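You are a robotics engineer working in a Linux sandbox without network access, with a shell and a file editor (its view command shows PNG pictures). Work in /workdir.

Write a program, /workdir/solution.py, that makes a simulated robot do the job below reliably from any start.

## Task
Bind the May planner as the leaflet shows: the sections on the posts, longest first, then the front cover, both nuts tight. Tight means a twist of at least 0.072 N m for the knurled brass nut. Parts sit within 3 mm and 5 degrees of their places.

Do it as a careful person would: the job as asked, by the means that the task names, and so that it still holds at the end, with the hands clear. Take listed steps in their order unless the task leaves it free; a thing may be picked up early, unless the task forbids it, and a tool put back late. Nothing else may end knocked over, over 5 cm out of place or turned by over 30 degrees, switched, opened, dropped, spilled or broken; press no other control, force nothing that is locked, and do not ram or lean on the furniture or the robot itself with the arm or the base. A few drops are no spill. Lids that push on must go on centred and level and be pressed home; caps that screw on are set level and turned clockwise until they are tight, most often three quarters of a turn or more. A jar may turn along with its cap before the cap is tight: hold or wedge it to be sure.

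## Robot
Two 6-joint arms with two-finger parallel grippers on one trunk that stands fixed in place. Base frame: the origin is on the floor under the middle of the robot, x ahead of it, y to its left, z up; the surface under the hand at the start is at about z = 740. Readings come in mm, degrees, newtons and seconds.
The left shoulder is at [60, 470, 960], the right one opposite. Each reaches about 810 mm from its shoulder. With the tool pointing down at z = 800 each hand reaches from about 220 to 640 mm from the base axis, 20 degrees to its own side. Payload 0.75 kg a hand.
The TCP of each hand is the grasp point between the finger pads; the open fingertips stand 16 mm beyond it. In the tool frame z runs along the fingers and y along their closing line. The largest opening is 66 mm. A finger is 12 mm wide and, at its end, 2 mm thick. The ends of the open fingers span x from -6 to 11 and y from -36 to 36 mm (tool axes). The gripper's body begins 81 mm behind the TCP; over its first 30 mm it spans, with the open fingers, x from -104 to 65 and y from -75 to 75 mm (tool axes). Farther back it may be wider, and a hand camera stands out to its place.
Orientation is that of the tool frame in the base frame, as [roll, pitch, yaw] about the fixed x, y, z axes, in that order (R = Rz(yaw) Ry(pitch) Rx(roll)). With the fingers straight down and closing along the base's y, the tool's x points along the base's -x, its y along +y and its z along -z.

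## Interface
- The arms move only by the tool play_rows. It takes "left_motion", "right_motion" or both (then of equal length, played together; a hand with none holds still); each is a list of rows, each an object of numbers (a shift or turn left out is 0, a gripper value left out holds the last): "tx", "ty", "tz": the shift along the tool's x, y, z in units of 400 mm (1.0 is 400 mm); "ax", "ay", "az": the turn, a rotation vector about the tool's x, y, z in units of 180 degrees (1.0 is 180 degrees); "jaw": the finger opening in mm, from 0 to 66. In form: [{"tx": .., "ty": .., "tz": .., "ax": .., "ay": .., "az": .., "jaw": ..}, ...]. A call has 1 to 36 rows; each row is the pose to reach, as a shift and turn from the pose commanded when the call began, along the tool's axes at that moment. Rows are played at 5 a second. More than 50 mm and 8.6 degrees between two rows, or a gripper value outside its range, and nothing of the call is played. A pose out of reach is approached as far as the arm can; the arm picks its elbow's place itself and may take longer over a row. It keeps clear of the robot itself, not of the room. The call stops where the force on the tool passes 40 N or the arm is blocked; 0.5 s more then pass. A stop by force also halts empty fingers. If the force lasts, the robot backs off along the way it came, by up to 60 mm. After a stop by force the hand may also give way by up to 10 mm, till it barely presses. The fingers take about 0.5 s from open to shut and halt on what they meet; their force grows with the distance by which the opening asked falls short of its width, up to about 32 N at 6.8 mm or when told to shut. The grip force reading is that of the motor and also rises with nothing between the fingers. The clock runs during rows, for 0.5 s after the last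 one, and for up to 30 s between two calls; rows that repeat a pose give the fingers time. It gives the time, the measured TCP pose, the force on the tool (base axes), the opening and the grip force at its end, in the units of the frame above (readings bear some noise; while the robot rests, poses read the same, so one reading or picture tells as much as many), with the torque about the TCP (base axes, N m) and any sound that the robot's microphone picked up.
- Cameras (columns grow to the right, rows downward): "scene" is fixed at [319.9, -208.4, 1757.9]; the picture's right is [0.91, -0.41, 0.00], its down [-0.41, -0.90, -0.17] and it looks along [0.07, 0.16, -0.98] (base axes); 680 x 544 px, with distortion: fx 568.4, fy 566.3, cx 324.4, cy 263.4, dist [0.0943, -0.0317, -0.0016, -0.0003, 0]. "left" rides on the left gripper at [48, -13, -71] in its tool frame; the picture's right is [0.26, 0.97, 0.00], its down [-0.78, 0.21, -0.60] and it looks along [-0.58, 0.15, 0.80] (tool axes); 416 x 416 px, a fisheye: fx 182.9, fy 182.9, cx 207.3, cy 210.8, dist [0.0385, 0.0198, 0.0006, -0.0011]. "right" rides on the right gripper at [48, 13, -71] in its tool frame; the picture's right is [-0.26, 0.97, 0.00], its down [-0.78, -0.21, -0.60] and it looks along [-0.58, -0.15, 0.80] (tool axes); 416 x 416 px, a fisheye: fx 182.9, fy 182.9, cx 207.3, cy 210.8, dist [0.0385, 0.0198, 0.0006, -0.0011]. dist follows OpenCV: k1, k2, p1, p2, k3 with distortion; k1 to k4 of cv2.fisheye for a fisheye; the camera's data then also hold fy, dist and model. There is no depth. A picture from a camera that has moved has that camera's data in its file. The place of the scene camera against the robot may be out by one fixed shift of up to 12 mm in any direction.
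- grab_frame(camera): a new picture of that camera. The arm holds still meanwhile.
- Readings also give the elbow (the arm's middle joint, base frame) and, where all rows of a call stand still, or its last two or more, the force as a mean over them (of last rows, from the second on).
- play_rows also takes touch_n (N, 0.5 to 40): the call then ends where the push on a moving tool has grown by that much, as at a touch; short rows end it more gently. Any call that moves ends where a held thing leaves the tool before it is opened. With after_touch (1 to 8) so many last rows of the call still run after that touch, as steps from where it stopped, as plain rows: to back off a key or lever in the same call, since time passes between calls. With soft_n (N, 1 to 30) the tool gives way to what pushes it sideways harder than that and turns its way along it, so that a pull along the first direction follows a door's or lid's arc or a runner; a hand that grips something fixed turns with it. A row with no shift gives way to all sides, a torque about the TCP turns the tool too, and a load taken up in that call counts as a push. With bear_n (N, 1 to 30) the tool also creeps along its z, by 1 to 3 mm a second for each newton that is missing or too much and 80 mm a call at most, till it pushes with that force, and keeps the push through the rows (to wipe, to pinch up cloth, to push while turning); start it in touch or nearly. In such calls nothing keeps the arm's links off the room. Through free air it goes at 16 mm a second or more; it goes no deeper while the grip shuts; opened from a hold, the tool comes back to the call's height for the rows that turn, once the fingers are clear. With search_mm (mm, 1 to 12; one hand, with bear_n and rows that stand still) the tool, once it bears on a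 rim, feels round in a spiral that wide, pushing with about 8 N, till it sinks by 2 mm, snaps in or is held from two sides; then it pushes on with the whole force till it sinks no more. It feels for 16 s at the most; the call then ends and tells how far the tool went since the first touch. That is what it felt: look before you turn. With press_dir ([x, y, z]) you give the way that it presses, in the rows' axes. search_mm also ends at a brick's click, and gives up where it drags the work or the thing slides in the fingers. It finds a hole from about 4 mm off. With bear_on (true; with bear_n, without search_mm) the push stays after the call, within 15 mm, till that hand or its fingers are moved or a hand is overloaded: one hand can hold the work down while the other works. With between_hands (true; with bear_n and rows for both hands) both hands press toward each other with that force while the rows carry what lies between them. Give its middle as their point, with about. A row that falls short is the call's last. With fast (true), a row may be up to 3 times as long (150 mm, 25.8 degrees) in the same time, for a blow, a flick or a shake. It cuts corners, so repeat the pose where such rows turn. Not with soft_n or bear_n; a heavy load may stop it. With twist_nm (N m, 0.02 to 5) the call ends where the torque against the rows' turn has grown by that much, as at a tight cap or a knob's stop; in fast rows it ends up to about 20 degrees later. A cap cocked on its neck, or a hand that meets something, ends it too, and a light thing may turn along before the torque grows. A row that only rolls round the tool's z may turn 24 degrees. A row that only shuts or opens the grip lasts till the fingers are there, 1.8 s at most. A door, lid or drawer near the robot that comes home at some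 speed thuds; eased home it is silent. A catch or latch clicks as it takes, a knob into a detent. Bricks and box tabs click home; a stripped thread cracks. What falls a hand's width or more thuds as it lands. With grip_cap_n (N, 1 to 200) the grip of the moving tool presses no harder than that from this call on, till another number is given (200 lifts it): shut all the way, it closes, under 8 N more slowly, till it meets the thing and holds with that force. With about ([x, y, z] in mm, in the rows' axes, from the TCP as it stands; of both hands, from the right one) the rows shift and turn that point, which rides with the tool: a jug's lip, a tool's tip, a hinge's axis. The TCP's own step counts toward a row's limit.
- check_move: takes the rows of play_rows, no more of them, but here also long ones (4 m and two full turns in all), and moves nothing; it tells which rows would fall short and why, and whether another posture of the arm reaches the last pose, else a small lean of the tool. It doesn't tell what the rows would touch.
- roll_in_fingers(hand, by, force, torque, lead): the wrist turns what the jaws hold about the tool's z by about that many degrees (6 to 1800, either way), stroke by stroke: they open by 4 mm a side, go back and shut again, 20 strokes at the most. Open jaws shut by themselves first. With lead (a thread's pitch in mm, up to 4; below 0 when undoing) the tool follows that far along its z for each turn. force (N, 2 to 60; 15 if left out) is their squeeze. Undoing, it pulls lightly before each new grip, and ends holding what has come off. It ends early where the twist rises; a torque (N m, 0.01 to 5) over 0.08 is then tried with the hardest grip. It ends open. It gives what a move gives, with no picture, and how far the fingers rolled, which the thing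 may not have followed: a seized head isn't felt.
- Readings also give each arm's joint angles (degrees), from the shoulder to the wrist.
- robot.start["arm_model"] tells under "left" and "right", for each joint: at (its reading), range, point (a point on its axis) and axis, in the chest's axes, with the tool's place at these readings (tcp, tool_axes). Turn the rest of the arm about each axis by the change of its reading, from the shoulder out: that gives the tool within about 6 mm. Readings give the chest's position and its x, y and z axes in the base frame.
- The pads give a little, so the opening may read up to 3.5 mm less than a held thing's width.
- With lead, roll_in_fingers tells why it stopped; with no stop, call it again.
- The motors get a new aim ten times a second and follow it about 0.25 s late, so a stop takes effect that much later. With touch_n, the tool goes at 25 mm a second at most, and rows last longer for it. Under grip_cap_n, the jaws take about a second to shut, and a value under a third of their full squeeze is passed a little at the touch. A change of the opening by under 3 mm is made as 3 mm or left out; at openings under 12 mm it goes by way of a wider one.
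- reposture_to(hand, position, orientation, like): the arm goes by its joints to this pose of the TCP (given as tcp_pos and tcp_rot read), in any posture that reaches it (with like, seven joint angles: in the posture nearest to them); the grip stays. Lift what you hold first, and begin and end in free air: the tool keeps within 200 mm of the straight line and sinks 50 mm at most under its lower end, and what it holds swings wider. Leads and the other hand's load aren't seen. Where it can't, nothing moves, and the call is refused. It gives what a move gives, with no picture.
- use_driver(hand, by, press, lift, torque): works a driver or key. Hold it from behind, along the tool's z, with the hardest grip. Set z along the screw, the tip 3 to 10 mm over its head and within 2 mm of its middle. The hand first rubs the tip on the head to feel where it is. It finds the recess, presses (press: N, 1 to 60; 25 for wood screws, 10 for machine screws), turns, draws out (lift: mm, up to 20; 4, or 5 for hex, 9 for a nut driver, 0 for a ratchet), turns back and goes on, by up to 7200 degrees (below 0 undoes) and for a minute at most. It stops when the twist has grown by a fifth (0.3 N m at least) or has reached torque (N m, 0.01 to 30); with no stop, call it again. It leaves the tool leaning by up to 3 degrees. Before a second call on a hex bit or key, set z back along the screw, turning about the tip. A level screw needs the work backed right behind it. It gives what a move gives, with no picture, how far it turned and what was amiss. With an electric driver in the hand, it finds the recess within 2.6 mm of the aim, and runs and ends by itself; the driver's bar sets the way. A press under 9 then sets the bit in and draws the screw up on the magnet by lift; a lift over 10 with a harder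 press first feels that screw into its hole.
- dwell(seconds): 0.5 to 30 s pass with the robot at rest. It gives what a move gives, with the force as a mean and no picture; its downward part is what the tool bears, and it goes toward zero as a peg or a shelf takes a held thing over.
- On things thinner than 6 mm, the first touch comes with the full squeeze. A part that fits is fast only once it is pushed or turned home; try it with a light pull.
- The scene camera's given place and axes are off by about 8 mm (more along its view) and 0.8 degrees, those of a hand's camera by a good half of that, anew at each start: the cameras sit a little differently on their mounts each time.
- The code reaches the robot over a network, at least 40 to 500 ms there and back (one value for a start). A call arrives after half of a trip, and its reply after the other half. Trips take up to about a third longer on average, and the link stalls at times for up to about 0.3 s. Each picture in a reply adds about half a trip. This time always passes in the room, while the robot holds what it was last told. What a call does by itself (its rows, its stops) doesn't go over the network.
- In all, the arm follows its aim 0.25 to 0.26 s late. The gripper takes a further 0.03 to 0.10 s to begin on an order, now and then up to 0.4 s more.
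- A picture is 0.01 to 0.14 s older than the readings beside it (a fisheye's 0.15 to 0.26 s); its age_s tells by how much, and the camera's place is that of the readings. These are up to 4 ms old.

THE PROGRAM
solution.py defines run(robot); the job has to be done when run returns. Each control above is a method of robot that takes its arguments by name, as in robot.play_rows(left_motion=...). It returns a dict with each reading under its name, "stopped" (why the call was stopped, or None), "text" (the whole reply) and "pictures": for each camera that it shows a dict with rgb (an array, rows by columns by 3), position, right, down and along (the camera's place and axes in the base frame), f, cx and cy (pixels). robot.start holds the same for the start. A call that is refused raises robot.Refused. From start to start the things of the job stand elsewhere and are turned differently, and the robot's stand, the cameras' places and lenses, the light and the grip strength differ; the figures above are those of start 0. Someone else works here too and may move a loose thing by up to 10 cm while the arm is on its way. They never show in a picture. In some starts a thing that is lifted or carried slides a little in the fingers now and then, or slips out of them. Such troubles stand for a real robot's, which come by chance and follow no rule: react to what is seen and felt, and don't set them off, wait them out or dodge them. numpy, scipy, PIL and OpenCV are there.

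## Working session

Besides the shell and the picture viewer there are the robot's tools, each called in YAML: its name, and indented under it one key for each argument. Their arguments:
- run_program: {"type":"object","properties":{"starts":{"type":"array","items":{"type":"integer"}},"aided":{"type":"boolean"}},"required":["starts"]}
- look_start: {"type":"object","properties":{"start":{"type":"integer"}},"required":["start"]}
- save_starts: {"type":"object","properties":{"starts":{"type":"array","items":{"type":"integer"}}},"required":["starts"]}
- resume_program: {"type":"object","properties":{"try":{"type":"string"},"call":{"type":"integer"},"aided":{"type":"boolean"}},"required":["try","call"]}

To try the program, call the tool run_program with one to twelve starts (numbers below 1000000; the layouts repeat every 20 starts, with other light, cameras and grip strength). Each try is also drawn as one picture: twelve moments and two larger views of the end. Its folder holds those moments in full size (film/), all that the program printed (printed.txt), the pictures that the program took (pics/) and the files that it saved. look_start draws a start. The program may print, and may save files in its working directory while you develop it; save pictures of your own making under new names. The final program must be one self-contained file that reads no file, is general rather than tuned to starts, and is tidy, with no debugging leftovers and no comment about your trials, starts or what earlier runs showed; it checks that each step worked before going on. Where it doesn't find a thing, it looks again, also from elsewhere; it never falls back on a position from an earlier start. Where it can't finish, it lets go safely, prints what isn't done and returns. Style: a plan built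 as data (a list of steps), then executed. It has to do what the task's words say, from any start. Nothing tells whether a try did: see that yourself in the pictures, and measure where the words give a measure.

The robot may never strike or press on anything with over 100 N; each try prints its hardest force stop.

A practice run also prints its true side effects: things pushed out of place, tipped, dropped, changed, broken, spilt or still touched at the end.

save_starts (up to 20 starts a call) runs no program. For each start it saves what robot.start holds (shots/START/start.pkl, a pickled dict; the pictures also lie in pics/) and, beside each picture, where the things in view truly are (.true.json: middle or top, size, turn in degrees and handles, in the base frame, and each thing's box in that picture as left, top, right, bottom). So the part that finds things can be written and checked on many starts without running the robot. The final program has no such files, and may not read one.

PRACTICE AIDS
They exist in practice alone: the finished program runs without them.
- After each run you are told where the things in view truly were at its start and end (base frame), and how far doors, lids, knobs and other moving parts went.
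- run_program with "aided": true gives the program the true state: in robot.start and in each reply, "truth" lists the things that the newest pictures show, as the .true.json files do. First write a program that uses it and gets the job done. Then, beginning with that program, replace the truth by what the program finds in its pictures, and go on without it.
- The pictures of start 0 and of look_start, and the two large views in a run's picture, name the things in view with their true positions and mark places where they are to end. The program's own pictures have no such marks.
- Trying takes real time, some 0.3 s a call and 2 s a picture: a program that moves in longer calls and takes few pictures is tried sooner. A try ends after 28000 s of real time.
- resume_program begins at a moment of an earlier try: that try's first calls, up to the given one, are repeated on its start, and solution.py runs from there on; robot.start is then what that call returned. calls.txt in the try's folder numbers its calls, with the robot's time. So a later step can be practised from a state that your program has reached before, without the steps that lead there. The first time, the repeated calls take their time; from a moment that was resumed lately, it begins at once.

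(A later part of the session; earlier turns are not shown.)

```bash
cd /workdir && cat src/40_board.py src/50_parts.py | grep -v "TRACE("
```

```text
# ---------------------------------------------------------------- the board

def finger_edges(jaw):
    edges = Edges()
    for side in (-1, 1):
        flip, out = np.array([1, side, 1]), side * jaw / 2 * Y
        for a, b, (start, end), free in FINGER_OUTLINE:
            a, b = a * flip + out, b * flip + out
            edges += Edges.line(a + start * (b - a), a + end * (b - a), unit(free * flip), step=1.5)
    return edges


def board_edges():
    width, length, _ = BOARD_SIZE
    edges = Edges.rectangle(-width / 2, width / 2, -length / 2, length / 2, step=6, sign=-1)
    near, far = CRADLE_ENDS
    for side in (-1, 1):
        x = CRADLE_X + side * LEAF_WIDTH / 2
        edges += Edges.line((x, 3 - near, CRADLE_TOP), (x, near - 3, CRADLE_TOP), -side * X, 3, 4)
        edges += Edges.line((CRADLE_X + 2 - CRADLE_HALF_WIDTH, side * far, CRADLE_TOP),
                            (CRADLE_X - 2 + CRADLE_HALF_WIDTH, side * far, CRADLE_TOP), -side * Y, CRADLE_TOP, 2)
        x = CRADLE_X + side * CRADLE_HALF_WIDTH
        for end in (-1, 1):
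            edges += Edges.line((x, end * (near + 2), CRADLE_TOP), (x, end * (far - 2), CRADLE_TOP),
                                -side * X, CRADLE_TOP, 2)
    edges.channel = "wood"
    return edges


def search_board(views, cameras):
    """The rough pose of the board, which is greener than the table round it."""
    step, half = 10, np.array([400, 700])
    inner = (BOARD_SIZE[1] // step | 1, BOARD_SIZE[0] // step | 1)
    best = (0.012 * inner[0] * inner[1], None)
    for yaw in range(-30, 31, 3):
        T, vote = pose((500, 0, TABLE_HEIGHT + BOARD_SIZE[2]), yaw * Z), 0
        for view, camera in zip(views, cameras):
            points, rgb, free = view.top_down(inv(camera) @ T, -half, half, 0, step)
            green, free = greenness(rgb), free & (rgb.max(-1) > 55)
            vote = vote + free * np.clip(green - np.percentile(green[free], (10, 90)).mean(), -0.06, 0.06)
        inside, around = (cv2.boxFilter(vote, -1, (inner[0] + rim, inner[1] + rim), normalize=False,
                                        borderType=cv2.BORDER_CONSTANT) for rim in (0, 10))
        score = 2 * inside - around
        if score.max() > best[0]:
            best = score.max(), T @ pose(points[np.unravel_index(score.argmax(), score.shape)])
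    return best[1]


class Anchor:
    """A camera's pose as read, its true pose as the board shows it and the doubt that was left."""

    def __init__(self, arm, read, true, doubt):
        self.arm, self.camera, self.doubt = arm, true, doubt
        self.read = read @ inv(arm.given_mount)

    @property
    def true(self):
        return self.camera @ inv(self.arm.mount)

    def doubt_at(self, read):
        step = six(inv(self.read) @ read)
        far = np.linalg.norm(step[:3]) + 3 * np.linalg.norm(step[3:])
        return self.doubt + spread(*[0.15 + 0.02 * far] * 3, *[0.06 + 0.008 * far] * 3)


class Board:
    """Where the board lies, and how each arm's readings map onto it."""

    def __init__(self, arms):
        self.arms, self.edges, self.T = arms, board_edges(), np.eye(4)

    @staticmethod
    def error(arm, read):
        """The shift and the turn that lead from a reading to the true pose (base axes)."""
        known, true = arm.anchor.read, arm.anchor.true
        swing = arm.plane(read) @ arm.plane(known).T
        return true[:3, 3] - known[:3, 3], swing @ true[:3, :3] @ known[:3, :3].T @ swing.T

    def true_of(self, arm, read):
        """The tool's pose on the board for a reading."""
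        shift, turn = self.error(arm, read)
        return inv(self.T) @ frame(read[:3, 3] + shift, *(turn @ read[:3, :3]).T)

    def read_of(self, arm, true):
        """The reading at which the tool has this pose on the board."""
        read = true = self.T @ true
        for _ in range(3):
            shift, turn = self.error(arm, read)
            read = frame(true[:3, 3] - shift, *(turn.T @ true[:3, :3]).T)
        return read

    def glance(self, arm):
        """A picture; its attribute board is the board's pose in it, by the anchor that tells most about it."""
        view = arm.picture()
        arm.anchor = min(arm.anchors, key=lambda anchor: np.trace(anchor.doubt_at(arm.read)[:3, :3]))
        view.board = inv(self.true_of(arm, arm.read) @ arm.mount)
        return view

    def locate(self, arm, view, doubt, solids, held=(), least=35):
        """The board's fit to a picture, or None."""
        tool = (inv(view.board) @ inv(arm.mount))[:3, 3]
        hiding = [solid.moved(view.board) for solid in solids] + [solid.moved(inv(arm.mount)) for solid in held]
        if np.trace(doubt[:3, :3]) > 12:
            fit = view.fit_wide(view.board, self.edges, doubt, hiding, tool, tries=150)
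        else:
            fit = view.fit(view.board, self.edges, doubt, (5, 3, 2), hiding, tool)
        return fit if fit.used >= least and fit.share > 0.5 else None

    def keep(self, arm, view, fit):
        view.board, arm.anchor = fit.T, Anchor(arm, view.read, self.T @ inv(fit.T), fit.cov)
        arm.anchors.append(arm.anchor)

    def track(self, arm, view, solids, held=()):
        """Find the board near its place in a picture and keep that as an anchor; tells whether it was found."""
        doubt = arm.anchor.doubt_at(arm.read)
        fit = self.locate(arm, view, doubt, solids, held)
        if fit is None:
            fit = self.locate(arm, view, doubt + spread(15, 15, 5, 2, 2, 3), solids, held, 80)
            if fit is None:
                return False
            shift = (inv(arm.mount @ fit.T) - inv(arm.mount @ view.board))[:3, 3]
            expect(np.linalg.norm(shift) < 8 + 2 * np.sqrt(doubt[0, 0]), "the board has moved")
        self.keep(arm, view, fit)
        return True

    def find(self, solids):
        """Search for the board in a picture from each hand, far apart; returns the pictures, or None."""
        if all(arm.anchors for arm in self.arms):
            views = [self.glance(arm) for arm in self.arms]
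            cameras, doubt = [self.T @ inv(view.board) for view in views], spread(10, 10, 4, 1.5, 1.5, 2)
        else:
            views = [arm.picture() for arm in self.arms]
            cameras, doubt = [view.read for view in views], spread(22, 22, 8, 4, 4, 5)
        guess, fits = search_board(views, cameras), []
        if guess is None:
            return None
        for arm, view, camera in zip(self.arms, views, cameras):
            view.board = inv(camera) @ guess
            fits.append(self.locate(arm, view, doubt, solids, least=80)
                        or self.locate(arm, view, doubt + spread(15, 15, 5, 2, 2, 3), solids, least=80))
        if None in fits:
            return None
        read = np.array([arm.read[:3, 3] for arm in self.arms])
        true = np.array([inv(arm.mount @ fit.T)[:3, 3] for arm, fit in zip(self.arms, fits)])
        a, b = read[0] - read[1], true[0] - true[1]
        T = pose(turn=np.degrees(np.arctan2(a[1], a[0]) - np.arctan2(b[1], b[0])) * Z)
        T[:3, 3] = (read - apply(T, true)).mean(0)
        if np.linalg.norm(apply(T, true) - apply(self.T, true), axis=1).max() > 3:
            self.T = T
            for arm in self.arms:
                arm.anchors, arm.knows_posts = [], False
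        for arm, view, fit in zip(self.arms, views, fits):
            self.keep(arm, view, fit)
        return views


# ---------------------------------------------------------------- the planner's parts

class Leaf:
    """A section or the cover; T is its pose on the board where that is known.

    Its edges show against the board; those of its page, without the tab, also on the stack.
    Its floor is the height of the stack that it goes on.
    """

    width = LEAF_WIDTH

    def __init__(self, name, length, thickness, floor):
        self.name, self.length, self.thickness, self.floor = name, length, thickness, floor
        self.T, self.grips = None, list(LEAF_GRIPS)
        self.seat = self.hover(floor - POST_TOP)
        self.middle = (0, -min(length, 130) / 2, 0)
        self.edges = self.outline(length, "wood" if name == COVER else "light")
        self.page = self.edges if name == COVER else self.outline(length - TAB, "white")

    def outline(self, length, channel):
        edges = Edges.rectangle(-LEAF_WIDTH / 2, LEAF_WIDTH / 2, -length, 0, wall=self.thickness, step=2.5)
        edges.channel = channel
        return sum((Edges.circle((*hole, 0), HOLE_RADIUS, -1, self.thickness) for hole in HOLES), edges)

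    def solid(self, T):
        return Box((-LEAF_WIDTH / 2, -self.length, -self.thickness), (LEAF_WIDTH / 2, 0, 0), T)

    def hover(self, gap):
        """Its pose with the underside this far over the posts."""
        return pose((CRADLE_X, BACK_BOARD_LENGTH / 2, POST_TOP + gap + self.thickness))

    def hanging(self):
        """Its pose if it is caught on the posts' steps and droops on its other side."""
        gap = STACK_TOP - self.floor
        droop = min(MOST_DROOP, np.degrees(gap / (LEAF_WIDTH / 2 + BETWEEN_HOLES[0])))
        return raised(self.seat, gap) @ pose(BETWEEN_HOLES, -droop * Y) @ pose(-BETWEEN_HOLES)

    def seated(self, within=5):
        miss = apply(self.T, self.middle) - apply(self.seat, self.middle)
        return abs(miss).max() < within and tilt(self.T) < (2.8 if self.name == COVER else 4.5)

    def on_stack(self):
        sides = apply(self.T, [(x, -self.length / 2, -self.thickness) for x in (-LEAF_WIDTH / 2, LEAF_WIDTH / 2)])
        return sides[:, 2].min() > CRADLE_TOP - 5 and sides[:, 0].mean() > CRADLE_X - 0.75 * LEAF_WIDTH

    def near_cradle(self):
        x, y, _ = apply(self.T, self.middle)
        return LANE + 5 < x < CRADLE_X + LEAF_WIDTH / 2 and abs(y) < CRADLE_ENDS[1]


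def board_colour(view):
    _, rgb, free = view.top_down(view.board, (-155, -360), (155, 360), 0, 5)
    rgb = rgb[free & (rgb.max(-1) > 40)]
    return np.median(rgb[greenness(rgb) >= np.percentile(greenness(rgb), 55)], 0)


def dark_dots(view, z):
    """The places on a level over the board that look like punched holes."""
    points, rgb, free = view.top_down(view.board, (-270, -480), (270, 480), z)
    value = cv2.GaussianBlur(rgb.max(-1) * free, (0, 0), 1.2)
    ring = cv2.circle(np.zeros((13, 13), np.uint8), (6, 6), 6, 1)
    depth = free * (cv2.erode(value, ring) - value) / (cv2.erode(value, ring) + 20)
    peak = (depth > 0.12) & (value <= cv2.erode(value, np.ones((7, 7))))
    return points[peak][np.argsort(-depth[peak])[:60]]


def leaf_name(view, T):
    """Which leaf has its punched end at T (camera frame), or None.

    The cover is tan and short; a section is white up to a tab, whose place and hue tell which it is.
    Bright light can wash out the palest tab, so that the first colour is the board's.
    """
    points, rgb, free = view.top_down(T, (-24, -210), (24, -20), 0)
    page, beyond = free & (points[..., 1] > -95), free & (abs(points[..., 1] + 128) < 8)
    if page.sum() < 500:
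        return None
    face, board = np.median(rgb[page], 0), board_colour(view)
    if yellowness(face) > yellowness(board) + 0.12:
        return COVER if (np.linalg.norm(unit(rgb[beyond]) - unit(face), axis=-1) > 0.13).sum() > 200 else None
    tabs = [(name, length - TAB, own) for name, length, _, own in LEAVES if name != COVER]
    tabs += [(name, start + TAB + 3, hue(board / face)) for name, start, _ in tabs if name == PALEST]
    tint = rgb / (face + 1)
    tint = np.ma.array(tint / (tint.mean(-1, keepdims=True) + 0.01) - 1, mask=np.dstack([~free] * 3))
    tint, shown = np.ma.median(tint, 0).filled(0)[-76::-1], free.sum(0)[-76::-1] > 12
    strength = np.linalg.norm(tint, axis=-1) * np.minimum.accumulate(shown)
    coloured = np.minimum(strength[:-8], np.minimum(strength[3:-5], strength[6:-2])) > 0.085
    for first in np.flatnonzero(np.diff(coloured, prepend=False) & coloured)[:2]:
        colour = tint[first + 3:first + 8].mean(0)
        white = 96 + first + np.argmax(strength[first:] > 0.5 * np.linalg.norm(colour))
        misfit, name = min((np.hypot((white - start) / 6, wrap(hue(colour) - own) / 42), name)
                           for name, start, own in tabs)
        if misfit < 1:
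            return name
    return None


def leaf_guesses(view, z):
    """Poses at which a dark dot is one of a leaf's holes and its outline shows round it."""
    half, run = LEAF_WIDTH / 2, np.linspace(0, 1, 12)
    rim = np.array([[(-half, -8 - 95 * t, 0) for t in run], [(half, -8 - 95 * t, 0) for t in run],
                    [(40 * t - 20, 0, 0) for t in run]])
    inward = 4 * np.array([X, -X, -Y])[:, None]
    turns = [pose(turn=angle * Z) @ pose(-np.r_[hole, 0]) for angle in range(0, 360, 3) for hole in HOLES]
    probes = np.array([apply(T, [rim + inward, rim - inward]) for T in turns])
    guesses = []
    for dot in dark_dots(view, z):
        uv = view.pixels(apply(view.board, probes + dot))
        rgb, free = view.sample(view.rgb, uv), view.sample(view.free, uv).all(1)
        step = np.linalg.norm(rgb[:, 0] - rgb[:, 1], axis=-1) / (np.linalg.norm(rgb, axis=-1).max(1) + 30)
        sides = np.where(free, np.minimum(step / 0.25, 1), 0.6).mean(-1)
        score = (sides.min(-1) + sides.mean(-1)) / 2
        if score.max() > 0.65:
            guesses.append((score.max(), pose(dot) @ turns[score.argmax()]))
    return [T for _, T in sorted(guesses, key=lambda guess: -guess[0])]


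def find_leaves(view):
    """The poses on the board of those leaves that the picture shows, by name."""
    found, head = {}, Leaf("", 300, 4, 0).outline(300, "grey")
    head = head[head.point[:, 1] > -108]
    for T in leaf_guesses(view, LEAF_REST + 2):
        if any(np.linalg.norm(apply(inv(T) @ other, (0, -50, 0)) - (0, -50, 0)) < 12 for other in found.values()):
            continue
        fit = view.fit(view.board @ T, head, spread(3, 3, 4, 1, 1, 3), (6, 4, 3, 2), pivot=(0, -50, 0))
        if 0.5 < fit.share < 0.85:
            askew = view.fit_wide(fit.T, head, spread(3, 3, 8, 6, 8, 2), pivot=(0, -50, 0), tries=30)
            fit = askew if askew.share > fit.share + 0.1 else fit
        name = leaf_name(view, fit.T) if fit.used > 45 and fit.share > 0.65 else None
        if name:
            found.setdefault(name, inv(view.board) @ fit.T)
    return found


def resting_places(roll, top):
    """Where the middle of a leaf's underside can rest, at this roll, about a stack of this height."""
    x, across = np.arange(LANE, 120, 2.0), np.arange(-LEAF_WIDTH / 2 - 3, LEAF_WIDTH / 2 + 3.1)
    under = x[:, None] + across * np.cos(np.radians(roll))
    ground = np.maximum(top * (abs(under - CRADLE_X) < LEAF_WIDTH / 2), POST_TOP * (abs(under - POSTS[0, 0]) < 2))
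    needed = ground - across * np.sin(np.radians(roll))
    z = needed[:, 3:-3].max(1)
    propped = np.minimum(needed[:, across < 0].max(1), needed[:, across > 0].max(1)) > z - 3.5
    return np.column_stack([x, 0 * x, z])[propped]


def shows_holes(view, T):
    """Whether there is a dark dot at each hole of a leaf at T (camera frame) that is in the picture."""
    depths = []
    for hole in HOLES:
        points = apply(T, np.vstack([(*hole, 0), Edges.circle((*hole, 0), 2 * HOLE_RADIUS, 1).point]))
        if view.visible(points).all():
            rgb = view.sample(view.rgb, view.pixels(points))
            depths.append(max(1 - rgb[0] / (np.median(rgb[1:], 0) + 1)))
    return min(depths, default=0) > 0.1


def find_fallen(view, leaf):
    """The pose on the board of a leaf that has fallen on or against the stack or over the posts, or None."""
    guesses, fits = [view.board @ T for T in (leaf.seat, leaf.hanging(), raised(leaf.hanging(), 6))], []
    for roll in range(-48, 77, 4):
        shifts = (resting_places(roll, leaf.floor)[:, None] + lattice((0, 1), (36, 3), (0, 1))).reshape(-1, 3)
        for yaw in (-8, -4, 0, 4, 8) if len(shifts) else ():
            T = pose((0, (BACK_BOARD_LENGTH - leaf.length) / 2, 0), yaw * Z) @ pose(turn=-roll * Y)
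            T = T @ pose((0, leaf.length / 2, leaf.thickness))
            guesses.append(view.best_shift(view.board, leaf.page[::3].moved(T), shifts) @ T)
    for guess in guesses:
        fit = view.fit(guess, leaf.page, spread(3, 3, 1, 1, 1.5, 3), (5, 3, 2, 2), pivot=leaf.middle)
        drift = six(pose(-np.array(leaf.middle)) @ inv(guess) @ fit.T @ pose(leaf.middle))
        if fit.used > 45 and fit.share > 0.55 and abs(drift[2:5]).max() < 5 and shows_holes(view, fit.T):
            fits.append(fit)
    while fits:
        best = max(fits, key=lambda fit: fit.used * fit.share)
        if leaf_name(view, best.T) == leaf.name:
            return inv(view.board) @ best.T
        fits = [fit for fit in fits if abs(apply(inv(best.T) @ fit.T, leaf.middle)[0]) > LEAF_WIDTH / 2]
    return None


class Nut:
    """A cap nut; its frame lies in the middle of its closed top."""

    name, width = "nut", 2 * NUT_RIM
    standing, lying = pose(NUT_HEIGHT * Z), pose((NUT_HEIGHT / 2, 0, NUT_RADIUS), 90 * Y)  # from the place under it

    @staticmethod
    def solid(T):
        return Box((-NUT_RADIUS, -NUT_RADIUS, -NUT_HEIGHT), (NUT_RADIUS, NUT_RADIUS, 0), T)

    @staticmethod
    def outline(T, radius=NUT_RIM):
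        """Its silhouette when it is at T in a camera's frame."""
        eye, edges = inv(T)[:3, 3], Edges(channel="brass")
        for z, end_shows in ((0, eye[2] > 0), (-NUT_HEIGHT, eye[2] < -NUT_HEIGHT)):
            rim = Edges.circle((0, 0, z), radius, 1, count=36)
            edges += rim[(((eye - rim.point) * rim.bright).sum(1) < 0) != end_shows]
        aside = max(radius, np.hypot(*eye[:2]))
        for turn in np.degrees(np.arccos(radius / aside)) * np.array([Z, -Z]):
            top = apply(pose(turn=turn), radius * unit(eye * (1, 1, 0)))
            edges += Edges.line(top, top - NUT_HEIGHT * Z, Z, step=1.2 * np.linalg.norm(eye) / aside)
        edges.bright = unit(-NUT_HEIGHT / 2 * Z - edges.point)
        return edges


def fit_nut(view, guess, doubt, stance=np.eye(4), radius=NUT_RIM):
    """Fit a nut's silhouette; guess is the pose, in the camera's frame, from which it has that stance."""
    edges, reach = Nut.outline(guess @ stance, radius).moved(stance), 2 * np.sqrt(doubt[0, 0])
    start = view.best_shift(guess, edges, lattice((reach, reach / 6), (reach, reach / 6), (0, 1)))
    return view.fit(start, edges, doubt, (3, 2, 2), noise=0.45)


def sight_nut(view, place, doubt):
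    """The fit of the place under a loose nut, and whether the nut stands; one that lies has its axis along x or y."""
    guess = view.board @ pose(place[:3, 3])
    standing = [fit_nut(view, guess, spread(doubt, doubt, 1.5, 0.1, 0.1, 0.1), Nut.standing, radius)
                for radius in (NUT_RIM, NUT_RADIUS)]
    lying = [fit_nut(view, guess @ pose(turn=yaw * Z), spread(doubt, doubt, 1.5, 0.1, 0.1, 8), Nut.lying, NUT_RADIUS)
             for yaw in range(0, 180, 15)]
    best = max(standing + lying, key=lambda fit: fit.share * (1 - min(fit.rms, 1)))
    return best, best in standing


def shows_bore(view, T):
    """Whether the end face at T (camera frame) has a hole in it."""
    points, rgb, _ = view.top_down(T, (-5, -5), (5.1, 5.1), 0, 0.5)
    inner = np.linalg.norm(points, axis=-1) < 4.5
    (x, y, _), light = points[inner].T, rgb[inner].mean(-1)
    terms = np.column_stack([x ** 0, x, y, x * x, x * y, y * y])
    rough = np.std(light - terms @ np.linalg.lstsq(terms, light, rcond=None)[0]) / light.mean()
    return rough > 0.06


def find_nuts(view, solids):
    """The places of the loose nuts that the picture shows on the board or on the cover."""
    near, far = CRADLE_ENDS
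    blocks = [Box((CRADLE_X - CRADLE_HALF_WIDTH, y, 0), (CRADLE_X + CRADLE_HALF_WIDTH, y + far - near, CRADLE_TOP))
              for y in (near, -far)]
    solids, found = [solid.moved(view.board) for solid in solids + blocks], []
    for low, high, floor in NUT_GROUNDS:
        points, rgb, free = view.top_down(view.board, low, high, floor + NUT_HEIGHT / 2)
        free &= view.visible(apply(view.board, points), solids, 3)
        brass = free * cv2.morphologyEx(cv2.GaussianBlur(yellowness(rgb), (0, 0), 1), cv2.MORPH_TOPHAT, disc(23))
        core = cv2.GaussianBlur(cv2.erode(brass, disc(9)), (0, 0), 2)
        for x, y, _ in points[(core > 0.1) & (core >= cv2.dilate(core, disc(15)))][:6]:
            fit, _ = sight_nut(view, pose((x, y, floor)), 2.5)
            if fit.used >= 24 and fit.share > 0.6:
                found.append(pose((*(inv(view.board) @ fit.T)[:2, 3], floor)))
    return found


def cover_colour(view):
    _, rgb, free = view.top_down(view.board, (CRADLE_X - 24, 0), (CRADLE_X + 10, 95), STACK_TOP, 3)
    expect(free.any(), "the cover isn't to be seen")
    return np.median(rgb[free], 0)


def bears_nut(view, post):
    """Whether the picture shows brass all round the tip of this post."""
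    uv = view.pixels(apply(view.board, Edges.circle(post, NUT_RIM - 1.5, 1, count=24).point))
    brass = np.percentile(yellowness(view.sample(view.rgb, uv)), 70) - yellowness(cover_colour(view))
    return brass > 0.09
```

run_program:
  starts: [124,125,126,127,128,129,130,131,132,133,134,135]
  aided: false

```text
start 124: the program ran to its end; ended at 1207 s after 728 calls; force stops 0; side effects: none; picture: runs/035_start124/film.png
truly, at the start (base frame, mm): blue planner section middle [397.0, 230.0, 760.0], turned -90.0 degrees; purple planner section middle [313.0, -280.0, 760.0], turned -90.0 degrees; orange planner section middle [483.0, -280.0, 760.0], turned -90.0 degrees; yellow planner section middle [567.0, 230.0, 760.0], turned -90.0 degrees; green planner section middle [312.0, 230.0, 760.0], turned -90.0 degrees; red planner section middle [568.0, -280.0, 760.0], turned -90.0 degrees; pink planner section middle [398.0, -280.0, 760.0], turned -90.0 degrees; planner front cover middle [482.0, 230.0, 759.0], turned -90.0 degrees; knurled brass nut middle [387.0, 75.0, 755.0], turned 42.0 degrees; knurled brass nut middle [398.0, -73.0, 755.0], turned 161.0 degrees; binding board middle [440.0, -25.0, 752.0], turned -90.0 degrees; planner back board middle [490.0, -25.0, 781.0], turned -90.0 degrees
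truly, at the end (base frame, mm): blue planner section middle [486.0, -23.0, 766.0], turned -90.0 degrees; purple planner section middle [486.0, -17.0, 770.0], turned -90.0 degrees; orange planner section middle [486.0, -11.0, 774.0], turned -90.0 degrees; yellow planner section middle [485.0, -5.0, 778.0], turned -90.0 degrees; green planner section middle [485.0, 1.0, 782.0], turned -90.0 degrees; red planner section middle [486.0, 7.0, 786.0], turned -90.0 degrees; pink planner section middle [485.0, 13.0, 790.0], turned -90.0 degrees; planner front cover middle [485.0, 20.0, 793.0], turned -90.0 degrees; knurled brass nut middle [504.0, 61.0, 801.0], turned 14.0 degrees; knurled brass nut middle [504.0, -13.0, 801.0], turned 131.0 degrees; planner back board middle [486.0, -25.0, 781.0], turned -90.0 degrees; binding board middle [436.0, -25.0, 752.0], turned -90.0 degrees; ink pad block middle [560.0, 722.0, 752.0], turned -90.0 degrees
The nut is tight: it takes a twist of 0.131 N m.
The nut is tight: it takes a twist of 0.140 N m.
The planner is bound.

start 125: the program ran to its end; ended at 1375 s after 795 calls; force stops 0; side effects: none; picture: runs/035_start125/film.png
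truly, at the start (base frame, mm): blue planner section middle [498.0, 230.0, 760.0], turned -90.0 degrees; purple planner section middle [413.0, -280.0, 760.0], turned -90.0 degrees; orange planner section middle [583.0, -280.0, 760.0], turned -90.0 degrees; yellow planner section middle [668.0, 230.0, 760.0], turned -90.0 degrees; green planner section middle [413.0, 230.0, 760.0], turned -90.0 degrees; red planner section middle [668.0, -280.0, 760.0], turned -90.0 degrees; pink planner section middle [498.0, -280.0, 760.0], turned -90.0 degrees; planner front cover middle [582.0, 230.0, 759.0], turned -90.0 degrees; knurled brass nut middle [480.0, 15.0, 755.0], turned 90.0 degrees; knurled brass nut middle [494.0, -59.0, 755.0], turned 49.0 degrees; binding board middle [540.0, -25.0, 752.0], turned -90.0 degrees; planner back board middle [590.0, -25.0, 781.0], turned -90.0 degrees
truly, at the end (base frame, mm): blue planner section middle [568.0, -21.0, 766.0], turned -92.0 degrees; purple planner section middle [567.0, -15.0, 770.0], turned -92.0 degrees; orange planner section middle [567.0, -9.0, 774.0], turned -92.0 degrees; yellow planner section middle [568.0, -3.0, 778.0], turned -92.0 degrees; green planner section middle [568.0, 3.0, 782.0], turned -92.0 degrees; red planner section middle [568.0, 10.0, 786.0], turned -92.0 degrees; pink planner section middle [568.0, 16.0, 790.0], turned -93.0 degrees; planner front cover middle [568.0, 22.0, 793.0], turned -93.0 degrees; knurled brass nut middle [588.0, 63.0, 801.0], turned 63.0 degrees; knurled brass nut middle [586.0, -11.0, 801.0], turned 7.0 degrees; planner back board middle [567.0, -23.0, 781.0], turned -92.0 degrees; binding board middle [517.0, -21.0, 752.0], turned -92.0 degrees; ink pad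 block middle [660.0, 722.0, 752.0], turned -90.0 degrees
The nut is tight: it takes a twist of 0.134 N m.
The nut is tight: it takes a twist of 0.136 N m.
The planner is bound.

start 126: the program ran to its end; ended at 1593 s after 748 calls; force stops 0; side effects: none; picture: runs/035_start126/film.png
truly, at the start (base frame, mm): blue planner section middle [398.0, 230.0, 760.0], turned -90.0 degrees; purple planner section middle [313.0, -280.0, 760.0], turned -90.0 degrees; orange planner section middle [483.0, -280.0, 760.0], turned -90.0 degrees; yellow planner section middle [568.0, 230.0, 760.0], turned -90.0 degrees; green planner section middle [313.0, 230.0, 760.0], turned -90.0 degrees; red planner section middle [568.0, -280.0, 760.0], turned -90.0 degrees; pink planner section middle [397.0, -280.0, 760.0], turned -90.0 degrees; planner front cover middle [482.0, 230.0, 759.0], turned -90.0 degrees; knurled brass nut middle [384.0, 100.0, 755.0], turned -88.0 degrees; knurled brass nut middle [380.0, -65.0, 755.0], turned 90.0 degrees; binding board middle [440.0, -25.0, 752.0], turned -90.0 degrees; planner back board middle [490.0, -25.0, 781.0], turned -90.0 degrees
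truly, at the end (base frame, mm): blue planner section middle [488.0, -23.0, 766.0], turned -90.0 degrees; purple planner section middle [488.0, -17.0, 770.0], turned -90.0 degrees; orange planner section middle [488.0, -11.0, 774.0], turned -90.0 degrees; yellow planner section middle [488.0, -5.0, 778.0], turned -90.0 degrees; green planner section middle [488.0, 1.0, 782.0], turned -90.0 degrees; red planner section middle [488.0, 8.0, 786.0], turned -90.0 degrees; pink planner section middle [488.0, 14.0, 790.0], turned -90.0 degrees; planner front cover middle [487.0, 20.0, 793.0], turned -91.0 degrees; knurled brass nut middle [506.0, -13.0, 801.0], turned -129.0 degrees; knurled brass nut middle [506.0, 61.0, 801.0], turned 59.0 degrees; planner back board middle [488.0, -25.0, 781.0], turned -90.0 degrees; binding board middle [438.0, -25.0, 752.0], turned -90.0 degrees; ink pad block middle [560.0, 722.0, 752.0], turned -90.0 degrees
The nut is tight: it takes a twist of 0.153 N m.
The nut is tight: it takes a twist of 0.146 N m.
The planner is bound.

start 127: the program ran to its end; ended at 1489 s after 772 calls; force stops 0; side effects: none; picture: runs/035_start127/film.png
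truly, at the start (base frame, mm): blue planner section middle [447.0, 180.0, 760.0], turned -90.0 degrees; purple planner section middle [363.0, -330.0, 760.0], turned -90.0 degrees; orange planner section middle [533.0, -330.0, 760.0], turned -90.0 degrees; yellow planner section middle [617.0, 180.0, 760.0], turned -90.0 degrees; green planner section middle [362.0, 180.0, 760.0], turned -90.0 degrees; red planner section middle [618.0, -330.0, 760.0], turned -90.0 degrees; pink planner section middle [448.0, -330.0, 760.0], turned -90.0 degrees; planner front cover middle [532.0, 180.0, 759.0], turned -90.0 degrees; knurled brass nut middle [447.0, 49.0, 755.0], turned -145.0 degrees; knurled brass nut middle [430.0, -115.0, 755.0], turned 90.0 degrees; binding board middle [490.0, -75.0, 752.0], turned -90.0 degrees; planner back board middle [540.0, -75.0, 781.0], turned -90.0 degrees
truly, at the end (base frame, mm): blue planner section middle [536.0, -73.0, 766.0], turned -90.0 degrees; purple planner section middle [535.0, -67.0, 770.0], turned -90.0 degrees; orange planner section middle [536.0, -61.0, 774.0], turned -90.0 degrees; yellow planner section middle [535.0, -56.0, 778.0], turned -90.0 degrees; green planner section middle [535.0, -50.0, 782.0], turned -90.0 degrees; red planner section middle [535.0, -44.0, 786.0], turned -90.0 degrees; pink planner section middle [535.0, -37.0, 790.0], turned -91.0 degrees; planner front cover middle [535.0, -31.0, 793.0], turned -91.0 degrees; knurled brass nut middle [554.0, 10.0, 801.0], turned 178.0 degrees; planner back board middle [535.0, -75.0, 781.0], turned -90.0 degrees; binding board middle [486.0, -75.0, 752.0], turned -90.0 degrees; ink pad block middle [610.0, 672.0, 752.0], turned -90.0 degrees
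The nut is tight: it takes a twist of 0.139 N m.
The nut is tight: it takes a twist of 0.141 N m.
The planner is bound.

start 128: the program ran to its end; ended at 221 s after 180 calls; force stops 0; side effects: none; picture: runs/035_start128/film.png
truly, at the start (base frame, mm): blue planner section middle [398.0, 230.0, 760.0], turned -90.0 degrees; purple planner section middle [313.0, -280.0, 760.0], turned -90.0 degrees; orange planner section middle [483.0, -280.0, 760.0], turned -90.0 degrees; yellow planner section middle [568.0, 230.0, 760.0], turned -90.0 degrees; green planner section middle [313.0, 230.0, 760.0], turned -90.0 degrees; red planner section middle [567.0, -280.0, 760.0], turned -90.0 degrees; pink planner section middle [397.0, -280.0, 760.0], turned -90.0 degrees; planner front cover middle [482.0, 230.0, 759.0], turned -90.0 degrees; knurled brass nut middle [380.0, 15.0, 755.0], turned 90.0 degrees; knurled brass nut middle [380.0, -65.0, 755.0], turned 90.0 degrees; binding board middle [440.0, -25.0, 752.0], turned -90.0 degrees; planner back board middle [490.0, -25.0, 781.0], turned -90.0 degrees
truly, at the end (base frame, mm): blue planner section middle [398.0, 230.0, 760.0], turned -90.0 degrees; purple planner section middle [313.0, -280.0, 760.0], turned -90.0 degrees; orange planner section middle [483.0, -280.0, 760.0], turned -90.0 degrees; yellow planner section middle [568.0, 230.0, 760.0], turned -90.0 degrees; green planner section middle [313.0, 230.0, 760.0], turned -90.0 degrees; red planner section middle [567.0, -280.0, 760.0], turned -90.0 degrees; pink planner section middle [397.0, -280.0, 760.0], turned -90.0 degrees; planner front cover middle [482.0, 230.0, 759.0], turned -90.0 degrees; knurled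 brass nut middle [380.0, 15.0, 755.0], turned 90.0 degrees; knurled brass nut middle [380.0, -65.0, 755.0], turned 90.0 degrees; planner back board middle [490.0, -25.0, 781.0], turned -90.0 degrees; binding board middle [440.0, -25.0, 752.0], turned -90.0 degrees; ink pad block middle [560.0, 722.0, 752.0], turned -90.0 degrees
Trying to calibrate the cameras: a hand's camera can't be calibrated
Trying to calibrate the cameras: a hand's camera can't be calibrated
Trying to calibrate the cameras: a hand's camera can't be calibrated
Trying to calibrate the cameras: a hand's camera can't be calibrated
Trying to calibrate the cameras: a hand's camera can't be calibrated
Trying to calibrate the cameras: a hand's camera can't be calibrated
Trying to calibrate the cameras: a hand's camera can't be calibrated
Trying to calibrate the cameras: a hand's camera can't be calibrated
Not done: calibrate the cameras; bring the board within both hands' reach; put the blue section on the posts; put the purple section on the posts; put the orange section on the posts; put the yellow section on the posts; put the green section on the posts; put the red section on the posts; put the pink section on the posts; put the front cover on the posts; bring the posts within upright reach; screw the first nut tight; keep the planner in its cradle; screw the second nut tight; leave the planner in its cradle; slide the board back to its place

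start 129: the program ran to its end; ended at 1417 s after 787 calls; force stops 0; side effects: none; picture: runs/035_start129/film.png
truly, at the start (base frame, mm): blue planner section middle [398.0, 230.0, 760.0], turned -90.0 degrees; purple planner section middle [313.0, -280.0, 760.0], turned -90.0 degrees; orange planner section middle [483.0, -280.0, 760.0], turned -90.0 degrees; yellow planner section middle [568.0, 230.0, 760.0], turned -90.0 degrees; green planner section middle [313.0, 230.0, 760.0], turned -90.0 degrees; red planner section middle [567.0, -280.0, 760.0], turned -90.0 degrees; pink planner section middle [397.0, -280.0, 760.0], turned -90.0 degrees; planner front cover middle [482.0, 230.0, 759.0], turned -90.0 degrees; knurled brass nut middle [379.0, 38.0, 755.0], turned -129.0 degrees; knurled brass nut middle [380.0, -65.0, 755.0], turned 90.0 degrees; binding board middle [440.0, -25.0, 752.0], turned -90.0 degrees; planner back board middle [490.0, -25.0, 781.0], turned -90.0 degrees
truly, at the end (base frame, mm): blue planner section middle [486.0, -21.0, 766.0], turned -90.0 degrees; purple planner section middle [486.0, -15.0, 770.0], turned -90.0 degrees; orange planner section middle [486.0, -9.0, 774.0], turned -90.0 degrees; yellow planner section middle [486.0, -3.0, 778.0], turned -90.0 degrees; green planner section middle [486.0, 3.0, 782.0], turned -90.0 degrees; red planner section middle [486.0, 9.0, 786.0], turned -90.0 degrees; pink planner section middle [485.0, 15.0, 790.0], turned -90.0 degrees; planner front cover middle [486.0, 21.0, 793.0], turned -91.0 degrees; knurled brass nut middle [504.0, 62.0, 801.0], turned -147.0 degrees; knurled brass nut middle [504.0, -12.0, 801.0], turned 52.0 degrees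; planner back board middle [486.0, -24.0, 781.0], turned -90.0 degrees; binding board middle [436.0, -24.0, 752.0], turned -90.0 degrees; ink pad block middle [560.0, 722.0, 752.0], turned -90.0 degrees
Trying to screw the first nut tight: stopped in row 2 (left hand): the held thing left the tool; the commanded pose is now the measured one
The nut is tight: it takes a twist of 0.134 N m.
The nut is tight: it takes a twist of 0.131 N m.
The planner is bound.

start 130: the program ran to its end; ended at 299 s after 180 calls; force stops 0; side effects: none; picture: runs/035_start130/film.png
truly, at the start (base frame, mm): blue planner section middle [398.0, 230.0, 760.0], turned -90.0 degrees; purple planner section middle [313.0, -280.0, 760.0], turned -90.0 degrees; orange planner section middle [483.0, -280.0, 760.0], turned -90.0 degrees; yellow planner section middle [568.0, 230.0, 760.0], turned -90.0 degrees; green planner section middle [313.0, 230.0, 760.0], turned -90.0 degrees; red planner section middle [568.0, -280.0, 760.0], turned -90.0 degrees; pink planner section middle [398.0, -280.0, 760.0], turned -90.0 degrees; planner front cover middle [482.0, 230.0, 759.0], turned -90.0 degrees; knurled brass nut middle [379.0, 45.0, 755.0], turned 102.0 degrees; knurled brass nut middle [395.0, -46.0, 755.0], turned 171.0 degrees; planner back board middle [490.0, -25.0, 781.0], turned -90.0 degrees; binding board middle [440.0, -25.0, 752.0], turned -90.0 degrees
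truly, at the end (base frame, mm): blue planner section middle [398.0, 230.0, 760.0], turned -90.0 degrees; purple planner section middle [313.0, -280.0, 760.0], turned -90.0 degrees; orange planner section middle [483.0, -280.0, 760.0], turned -90.0 degrees; yellow planner section middle [568.0, 230.0, 760.0], turned -90.0 degrees; green planner section middle [313.0, 230.0, 760.0], turned -90.0 degrees; red planner section middle [568.0, -280.0, 760.0], turned -90.0 degrees; pink planner section middle [398.0, -280.0, 760.0], turned -90.0 degrees; planner front cover middle [482.0, 230.0, 759.0], turned -90.0 degrees; knurled brass nut middle [379.0, 45.0, 755.0], turned 102.0 degrees; knurled brass nut middle [395.0, -46.0, 755.0], turned 171.0 degrees; planner back board middle [490.0, -25.0, 781.0], turned -90.0 degrees; binding board middle [440.0, -25.0, 752.0], turned -90.0 degrees; ink pad block middle [560.0, 722.0, 752.0], turned -90.0 degrees
Trying to calibrate the cameras: a hand's camera can't be calibrated
Trying to calibrate the cameras: a hand's camera can't be calibrated
Trying to calibrate the cameras: a hand's camera can't be calibrated
Trying to calibrate the cameras: a hand's camera can't be calibrated
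Trying to calibrate the cameras: a hand's camera can't be calibrated
Trying to calibrate the cameras: a hand's camera can't be calibrated
Trying to calibrate the cameras: a hand's camera can't be calibrated
Trying to calibrate the cameras: a hand's camera can't be calibrated
Not done: calibrate the cameras; bring the board within both hands' reach; put the blue section on the posts; put the purple section on the posts; put the orange section on the posts; put the yellow section on the posts; put the green section on the posts; put the red section on the posts; put the pink section on the posts; put the front cover on the posts; bring the posts within upright reach; screw the first nut tight; keep the planner in its cradle; screw the second nut tight; leave the planner in its cradle; slide the board back to its place

start 131: the program ran to its end; ended at 1364 s after 757 calls; force stops 0; side effects: none; picture: runs/035_start131/film.png
truly, at the start (base frame, mm): blue planner section middle [398.0, 230.0, 760.0], turned -90.0 degrees; purple planner section middle [313.0, -280.0, 760.0], turned -90.0 degrees; orange planner section middle [483.0, -280.0, 760.0], turned -90.0 degrees; yellow planner section middle [568.0, 230.0, 760.0], turned -90.0 degrees; green planner section middle [313.0, 230.0, 760.0], turned -90.0 degrees; red planner section middle [568.0, -280.0, 760.0], turned -90.0 degrees; pink planner section middle [398.0, -280.0, 760.0], turned -90.0 degrees; planner front cover middle [482.0, 230.0, 759.0], turned -90.0 degrees; knurled brass nut middle [380.0, 15.0, 755.0], turned 90.0 degrees; knurled brass nut middle [397.0, -71.0, 755.0], turned -48.0 degrees; planner back board middle [490.0, -25.0, 781.0], turned -90.0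 degrees; binding board middle [440.0, -25.0, 752.0], turned -90.0 degrees
truly, at the end (base frame, mm): blue planner section middle [489.0, -23.0, 766.0], turned -90.0 degrees; purple planner section middle [490.0, -17.0, 770.0], turned -90.0 degrees; orange planner section middle [490.0, -12.0, 774.0], turned -90.0 degrees; yellow planner section middle [489.0, -5.0, 778.0], turned -90.0 degrees; green planner section middle [489.0, 1.0, 782.0], turned -90.0 degrees; red planner section middle [489.0, 7.0, 786.0], turned -90.0 degrees; pink planner section middle [489.0, 13.0, 790.0], turned -90.0 degrees; planner front cover middle [489.0, 19.0, 793.0], turned -90.0 degrees; knurled brass nut middle [507.0, 61.0, 801.0], turned 66.0 degrees; knurled brass nut middle [507.0, -13.0, 801.0], turned -76.0 degrees; planner back board middle [489.0, -25.0, 781.0], turned -90.0 degrees; binding board middle [440.0, -26.0, 752.0], turned -90.0 degrees; ink pad block middle [560.0, 722.0, 752.0], turned -90.0 degrees
The nut is tight: it takes a twist of 0.133 N m.
The nut is tight: it takes a twist of 0.132 N m.
The planner is bound.

start 132: the program ran to its end; ended at 1566 s after 772 calls; force stops 0; side effects: none; picture: runs/035_start132/film.png
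truly, at the start (base frame, mm): blue planner section middle [397.0, 230.0, 760.0], turned -90.0 degrees; purple planner section middle [313.0, -280.0, 760.0], turned -90.0 degrees; orange planner section middle [483.0, -280.0, 760.0], turned -90.0 degrees; yellow planner section middle [567.0, 230.0, 760.0], turned -90.0 degrees; green planner section middle [312.0, 230.0, 760.0], turned -90.0 degrees; red planner section middle [568.0, -280.0, 760.0], turned -90.0 degrees; pink planner section middle [398.0, -280.0, 760.0], turned -90.0 degrees; planner front cover middle [482.0, 230.0, 759.0], turned -90.0 degrees; knurled brass nut middle [388.0, 91.0, 755.0], turned 75.0 degrees; knurled brass nut middle [380.0, -65.0, 755.0], turned 90.0 degrees; binding board middle [440.0, -25.0, 752.0], turned -90.0 degrees; planner back board middle [490.0, -25.0, 781.0], turned -90.0 degrees
truly, at the end (base frame, mm): blue planner section middle [484.0, -21.0, 766.0], turned -90.0 degrees; purple planner section middle [484.0, -14.0, 770.0], turned -90.0 degrees; orange planner section middle [484.0, -8.0, 774.0], turned -90.0 degrees; yellow planner section middle [483.0, -3.0, 778.0], turned -90.0 degrees; green planner section middle [483.0, 3.0, 782.0], turned -90.0 degrees; red planner section middle [483.0, 9.0, 786.0], turned -90.0 degrees; pink planner section middle [483.0, 16.0, 790.0], turned -90.0 degrees; planner front cover middle [483.0, 22.0, 793.0], turned -90.0 degrees; knurled brass nut middle [501.0, -11.0, 801.0], turned 18.0 degrees; knurled brass nut middle [501.0, 63.0, 801.0], turned 64.0 degrees; planner back board middle [483.0, -23.0, 781.0], turned -90.0 degrees; binding board middle [434.0, -23.0, 752.0], turned -90.0 degrees; ink pad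 block middle [560.0, 722.0, 752.0], turned -90.0 degrees
The nut is tight: it takes a twist of 0.103 N m.
Trying to screw the second nut tight: the nut has shifted in the fingers
The nut is tight: it takes a twist of 0.135 N m.
The planner is bound.

start 133: the program ran to its end; ended at 1285 s after 750 calls; force stops 0; side effects: none; picture: runs/035_start133/film.png
truly, at the start (base frame, mm): blue planner section middle [398.0, 230.0, 760.0], turned -90.0 degrees; purple planner section middle [313.0, -280.0, 760.0], turned -90.0 degrees; orange planner section middle [483.0, -280.0, 760.0], turned -90.0 degrees; yellow planner section middle [568.0, 230.0, 760.0], turned -90.0 degrees; green planner section middle [313.0, 230.0, 760.0], turned -90.0 degrees; red planner section middle [567.0, -280.0, 760.0], turned -90.0 degrees; pink planner section middle [397.0, -280.0, 760.0], turned -90.0 degrees; planner front cover middle [482.0, 230.0, 759.0], turned -90.0 degrees; knurled brass nut middle [380.0, 15.0, 755.0], turned 90.0 degrees; knurled brass nut middle [380.0, -65.0, 755.0], turned 90.0 degrees; planner back board middle [490.0, -25.0, 781.0], turned -90.0 degrees; binding board middle [440.0, -25.0, 752.0], turned -90.0 degrees
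truly, at the end (base frame, mm): blue planner section middle [486.0, -21.0, 766.0], turned -90.0 degrees; purple planner section middle [487.0, -15.0, 770.0], turned -90.0 degrees; orange planner section middle [487.0, -9.0, 774.0], turned -90.0 degrees; yellow planner section middle [487.0, -3.0, 778.0], turned -90.0 degrees; green planner section middle [487.0, 3.0, 782.0], turned -90.0 degrees; red planner section middle [487.0, 9.0, 786.0], turned -90.0 degrees; pink planner section middle [487.0, 16.0, 790.0], turned -91.0 degrees; planner front cover middle [486.0, 22.0, 793.0], turned -91.0 degrees; knurled brass nut middle [505.0, 63.0, 801.0], turned 68.0 degrees; knurled brass nut middle [505.0, -11.0, 801.0], turned 46.0 degrees; planner back board middle [487.0, -23.0, 781.0], turned -90.0 degrees; binding board middle [437.0, -23.0, 752.0], turned -90.0 degrees; ink pad block middle [560.0, 722.0, 752.0], turned -90.0 degrees
The nut is tight: it takes a twist of 0.131 N m.
The nut is tight: it takes a twist of 0.157 N m.
The planner is bound.

start 134: the program ran to its end; ended at 1310 s after 719 calls; force stops 0; side effects: none; picture: runs/035_start134/film.png
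truly, at the start (base frame, mm): blue planner section middle [398.0, 230.0, 760.0], turned -90.0 degrees; purple planner section middle [313.0, -280.0, 760.0], turned -90.0 degrees; orange planner section middle [483.0, -280.0, 760.0], turned -90.0 degrees; yellow planner section middle [568.0, 230.0, 760.0], turned -90.0 degrees; green planner section middle [313.0, 230.0, 760.0], turned -90.0 degrees; red planner section middle [568.0, -280.0, 760.0], turned -90.0 degrees; pink planner section middle [397.0, -280.0, 760.0], turned -90.0 degrees; planner front cover middle [482.0, 230.0, 759.0], turned -90.0 degrees; knurled brass nut middle [380.0, 15.0, 755.0], turned 90.0 degrees; knurled brass nut middle [383.0, -53.0, 755.0], turned 71.0 degrees; binding board middle [440.0, -25.0, 752.0], turned -90.0 degrees; planner back board middle [490.0, -25.0, 781.0], turned -90.0 degrees
truly, at the end (base frame, mm): blue planner section middle [488.0, -20.0, 766.0], turned -90.0 degrees; purple planner section middle [489.0, -15.0, 770.0], turned -89.0 degrees; orange planner section middle [489.0, -9.0, 774.0], turned -89.0 degrees; yellow planner section middle [489.0, -3.0, 778.0], turned -89.0 degrees; green planner section middle [488.0, 3.0, 782.0], turned -89.0 degrees; red planner section middle [488.0, 9.0, 786.0], turned -90.0 degrees; pink planner section middle [488.0, 16.0, 790.0], turned -90.0 degrees; planner front cover middle [488.0, 22.0, 793.0], turned -90.0 degrees; knurled brass nut middle [506.0, 64.0, 801.0], turned 62.0 degrees; knurled brass nut middle [506.0, -10.0, 801.0], turned 24.0 degrees; planner back board middle [489.0, -22.0, 781.0], turned -90.0 degrees; binding board middle [439.0, -23.0, 752.0], turned -90.0 degrees; ink pad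 block middle [560.0, 722.0, 752.0], turned -90.0 degrees
The nut is tight: it takes a twist of 0.146 N m.
The nut is tight: it takes a twist of 0.152 N m.
The planner is bound.

start 135: the program ran to its end; ended at 1332 s after 719 calls; force stops 0; side effects: none; picture: runs/035_start135/film.png
truly, at the start (base frame, mm): blue planner section middle [448.0, 230.0, 760.0], turned -90.0 degrees; purple planner section middle [363.0, -280.0, 760.0], turned -90.0 degrees; orange planner section middle [533.0, -280.0, 760.0], turned -90.0 degrees; yellow planner section middle [618.0, 230.0, 760.0], turned -90.0 degrees; green planner section middle [363.0, 230.0, 760.0], turned -90.0 degrees; red planner section middle [618.0, -280.0, 760.0], turned -90.0 degrees; pink planner section middle [448.0, -280.0, 760.0], turned -90.0 degrees; planner front cover middle [532.0, 230.0, 759.0], turned -90.0 degrees; knurled brass nut middle [444.0, 44.0, 755.0], turned 29.0 degrees; knurled brass nut middle [430.0, -65.0, 755.0], turned 90.0 degrees; binding board middle [490.0, -25.0, 752.0], turned -90.0 degrees; planner back board middle [540.0, -25.0, 781.0], turned -90.0 degrees
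truly, at the end (base frame, mm): blue planner section middle [528.0, -19.0, 767.0], turned -91.0 degrees; purple planner section middle [528.0, -13.0, 771.0], turned -91.0 degrees; orange planner section middle [528.0, -7.0, 775.0], turned -91.0 degrees; yellow planner section middle [528.0, -1.0, 779.0], turned -91.0 degrees; green planner section middle [528.0, 5.0, 783.0], turned -91.0 degrees; red planner section middle [528.0, 11.0, 787.0], turned -91.0 degrees; pink planner section middle [528.0, 17.0, 792.0], turned -92.0 degrees; planner front cover middle [528.0, 23.0, 795.0], turned -92.0 degrees; knurled brass nut middle [547.0, 64.0, 803.0], turned -10.0 degrees; knurled brass nut middle [545.0, -10.0, 802.0], turned 65.0 degrees; planner back board middle [527.0, -21.0, 783.0], turned -91.0 degrees; binding board middle [477.0, -22.0, 752.0], turned -91.0 degrees; ink pad block middle [610.0, 722.0, 752.0], turned -90.0 degrees
The nut is tight: it takes a twist of 0.132 N m.
The nut is tight: it takes a twist of 0.134 N m.
The planner is bound.
```

```bash
cd /workdir && ls runs/035_start128 runs/035_start128/pics | head -40 && head -20 runs/035_start128/calls.txt | cut -c1-200 && cat runs/035_start128/pics/$(ls runs/035_start128/pics | grep json | sed -n 8p) | head -c 900
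```

```text
runs/035_start128:
calls.txt
film
film.png
pics
printed.txt
solution.py

runs/035_start128/pics:
000_left.json
000_left.png
000_right.json
000_right.png
000_scene.json
000_scene.png
003_left.json
003_left.png
004_right.json
004_right.png
007_left.json
007_left.png
008_right.json
008_right.png
010_left.json
010_left.png
011_right.json
011_right.png
013_left.json
013_left.png
016_left.json
016_left.png
018_left.json
018_left.png
020_left.json
020_left.png
033_left.json
033_left.png
034_right.json
034_right.png
036_left.json
1 1.9 s reposture_to
2 3.8 s reposture_to
3 3.9 s grab_frame
4 4.0 s grab_frame
5 7.3 s play_rows
6 7.4 s grab_frame
7 7.6 s grab_frame
8 9.1 s play_rows
9 9.2 s grab_frame
10 9.4 s grab_frame
11 11.3 s play_rows
12 11.4 s grab_frame
13 12.9 s play_rows
14 13.1 s grab_frame
15 15.3 s play_rows
16 15.5 s grab_frame
17 17.0 s play_rows
18 17.1 s grab_frame
19 19.2 s play_rows
20 20.4 s play_rows
{"position": [457.5, 383.0, 897.8], "right": [-0.9602, -0.2791, 0.0076], "down": [-0.2185, 0.7679, 0.6022], "along": [-0.1739, 0.5766, -0.7984], "f": 182.9, "cx": 207.3, "cy": 210.8, "fy": 182.9, "dist": [0.0385, 0.0198, 0.0006, -0.0011], "model": "fisheye", "age_s": 0.161}
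```

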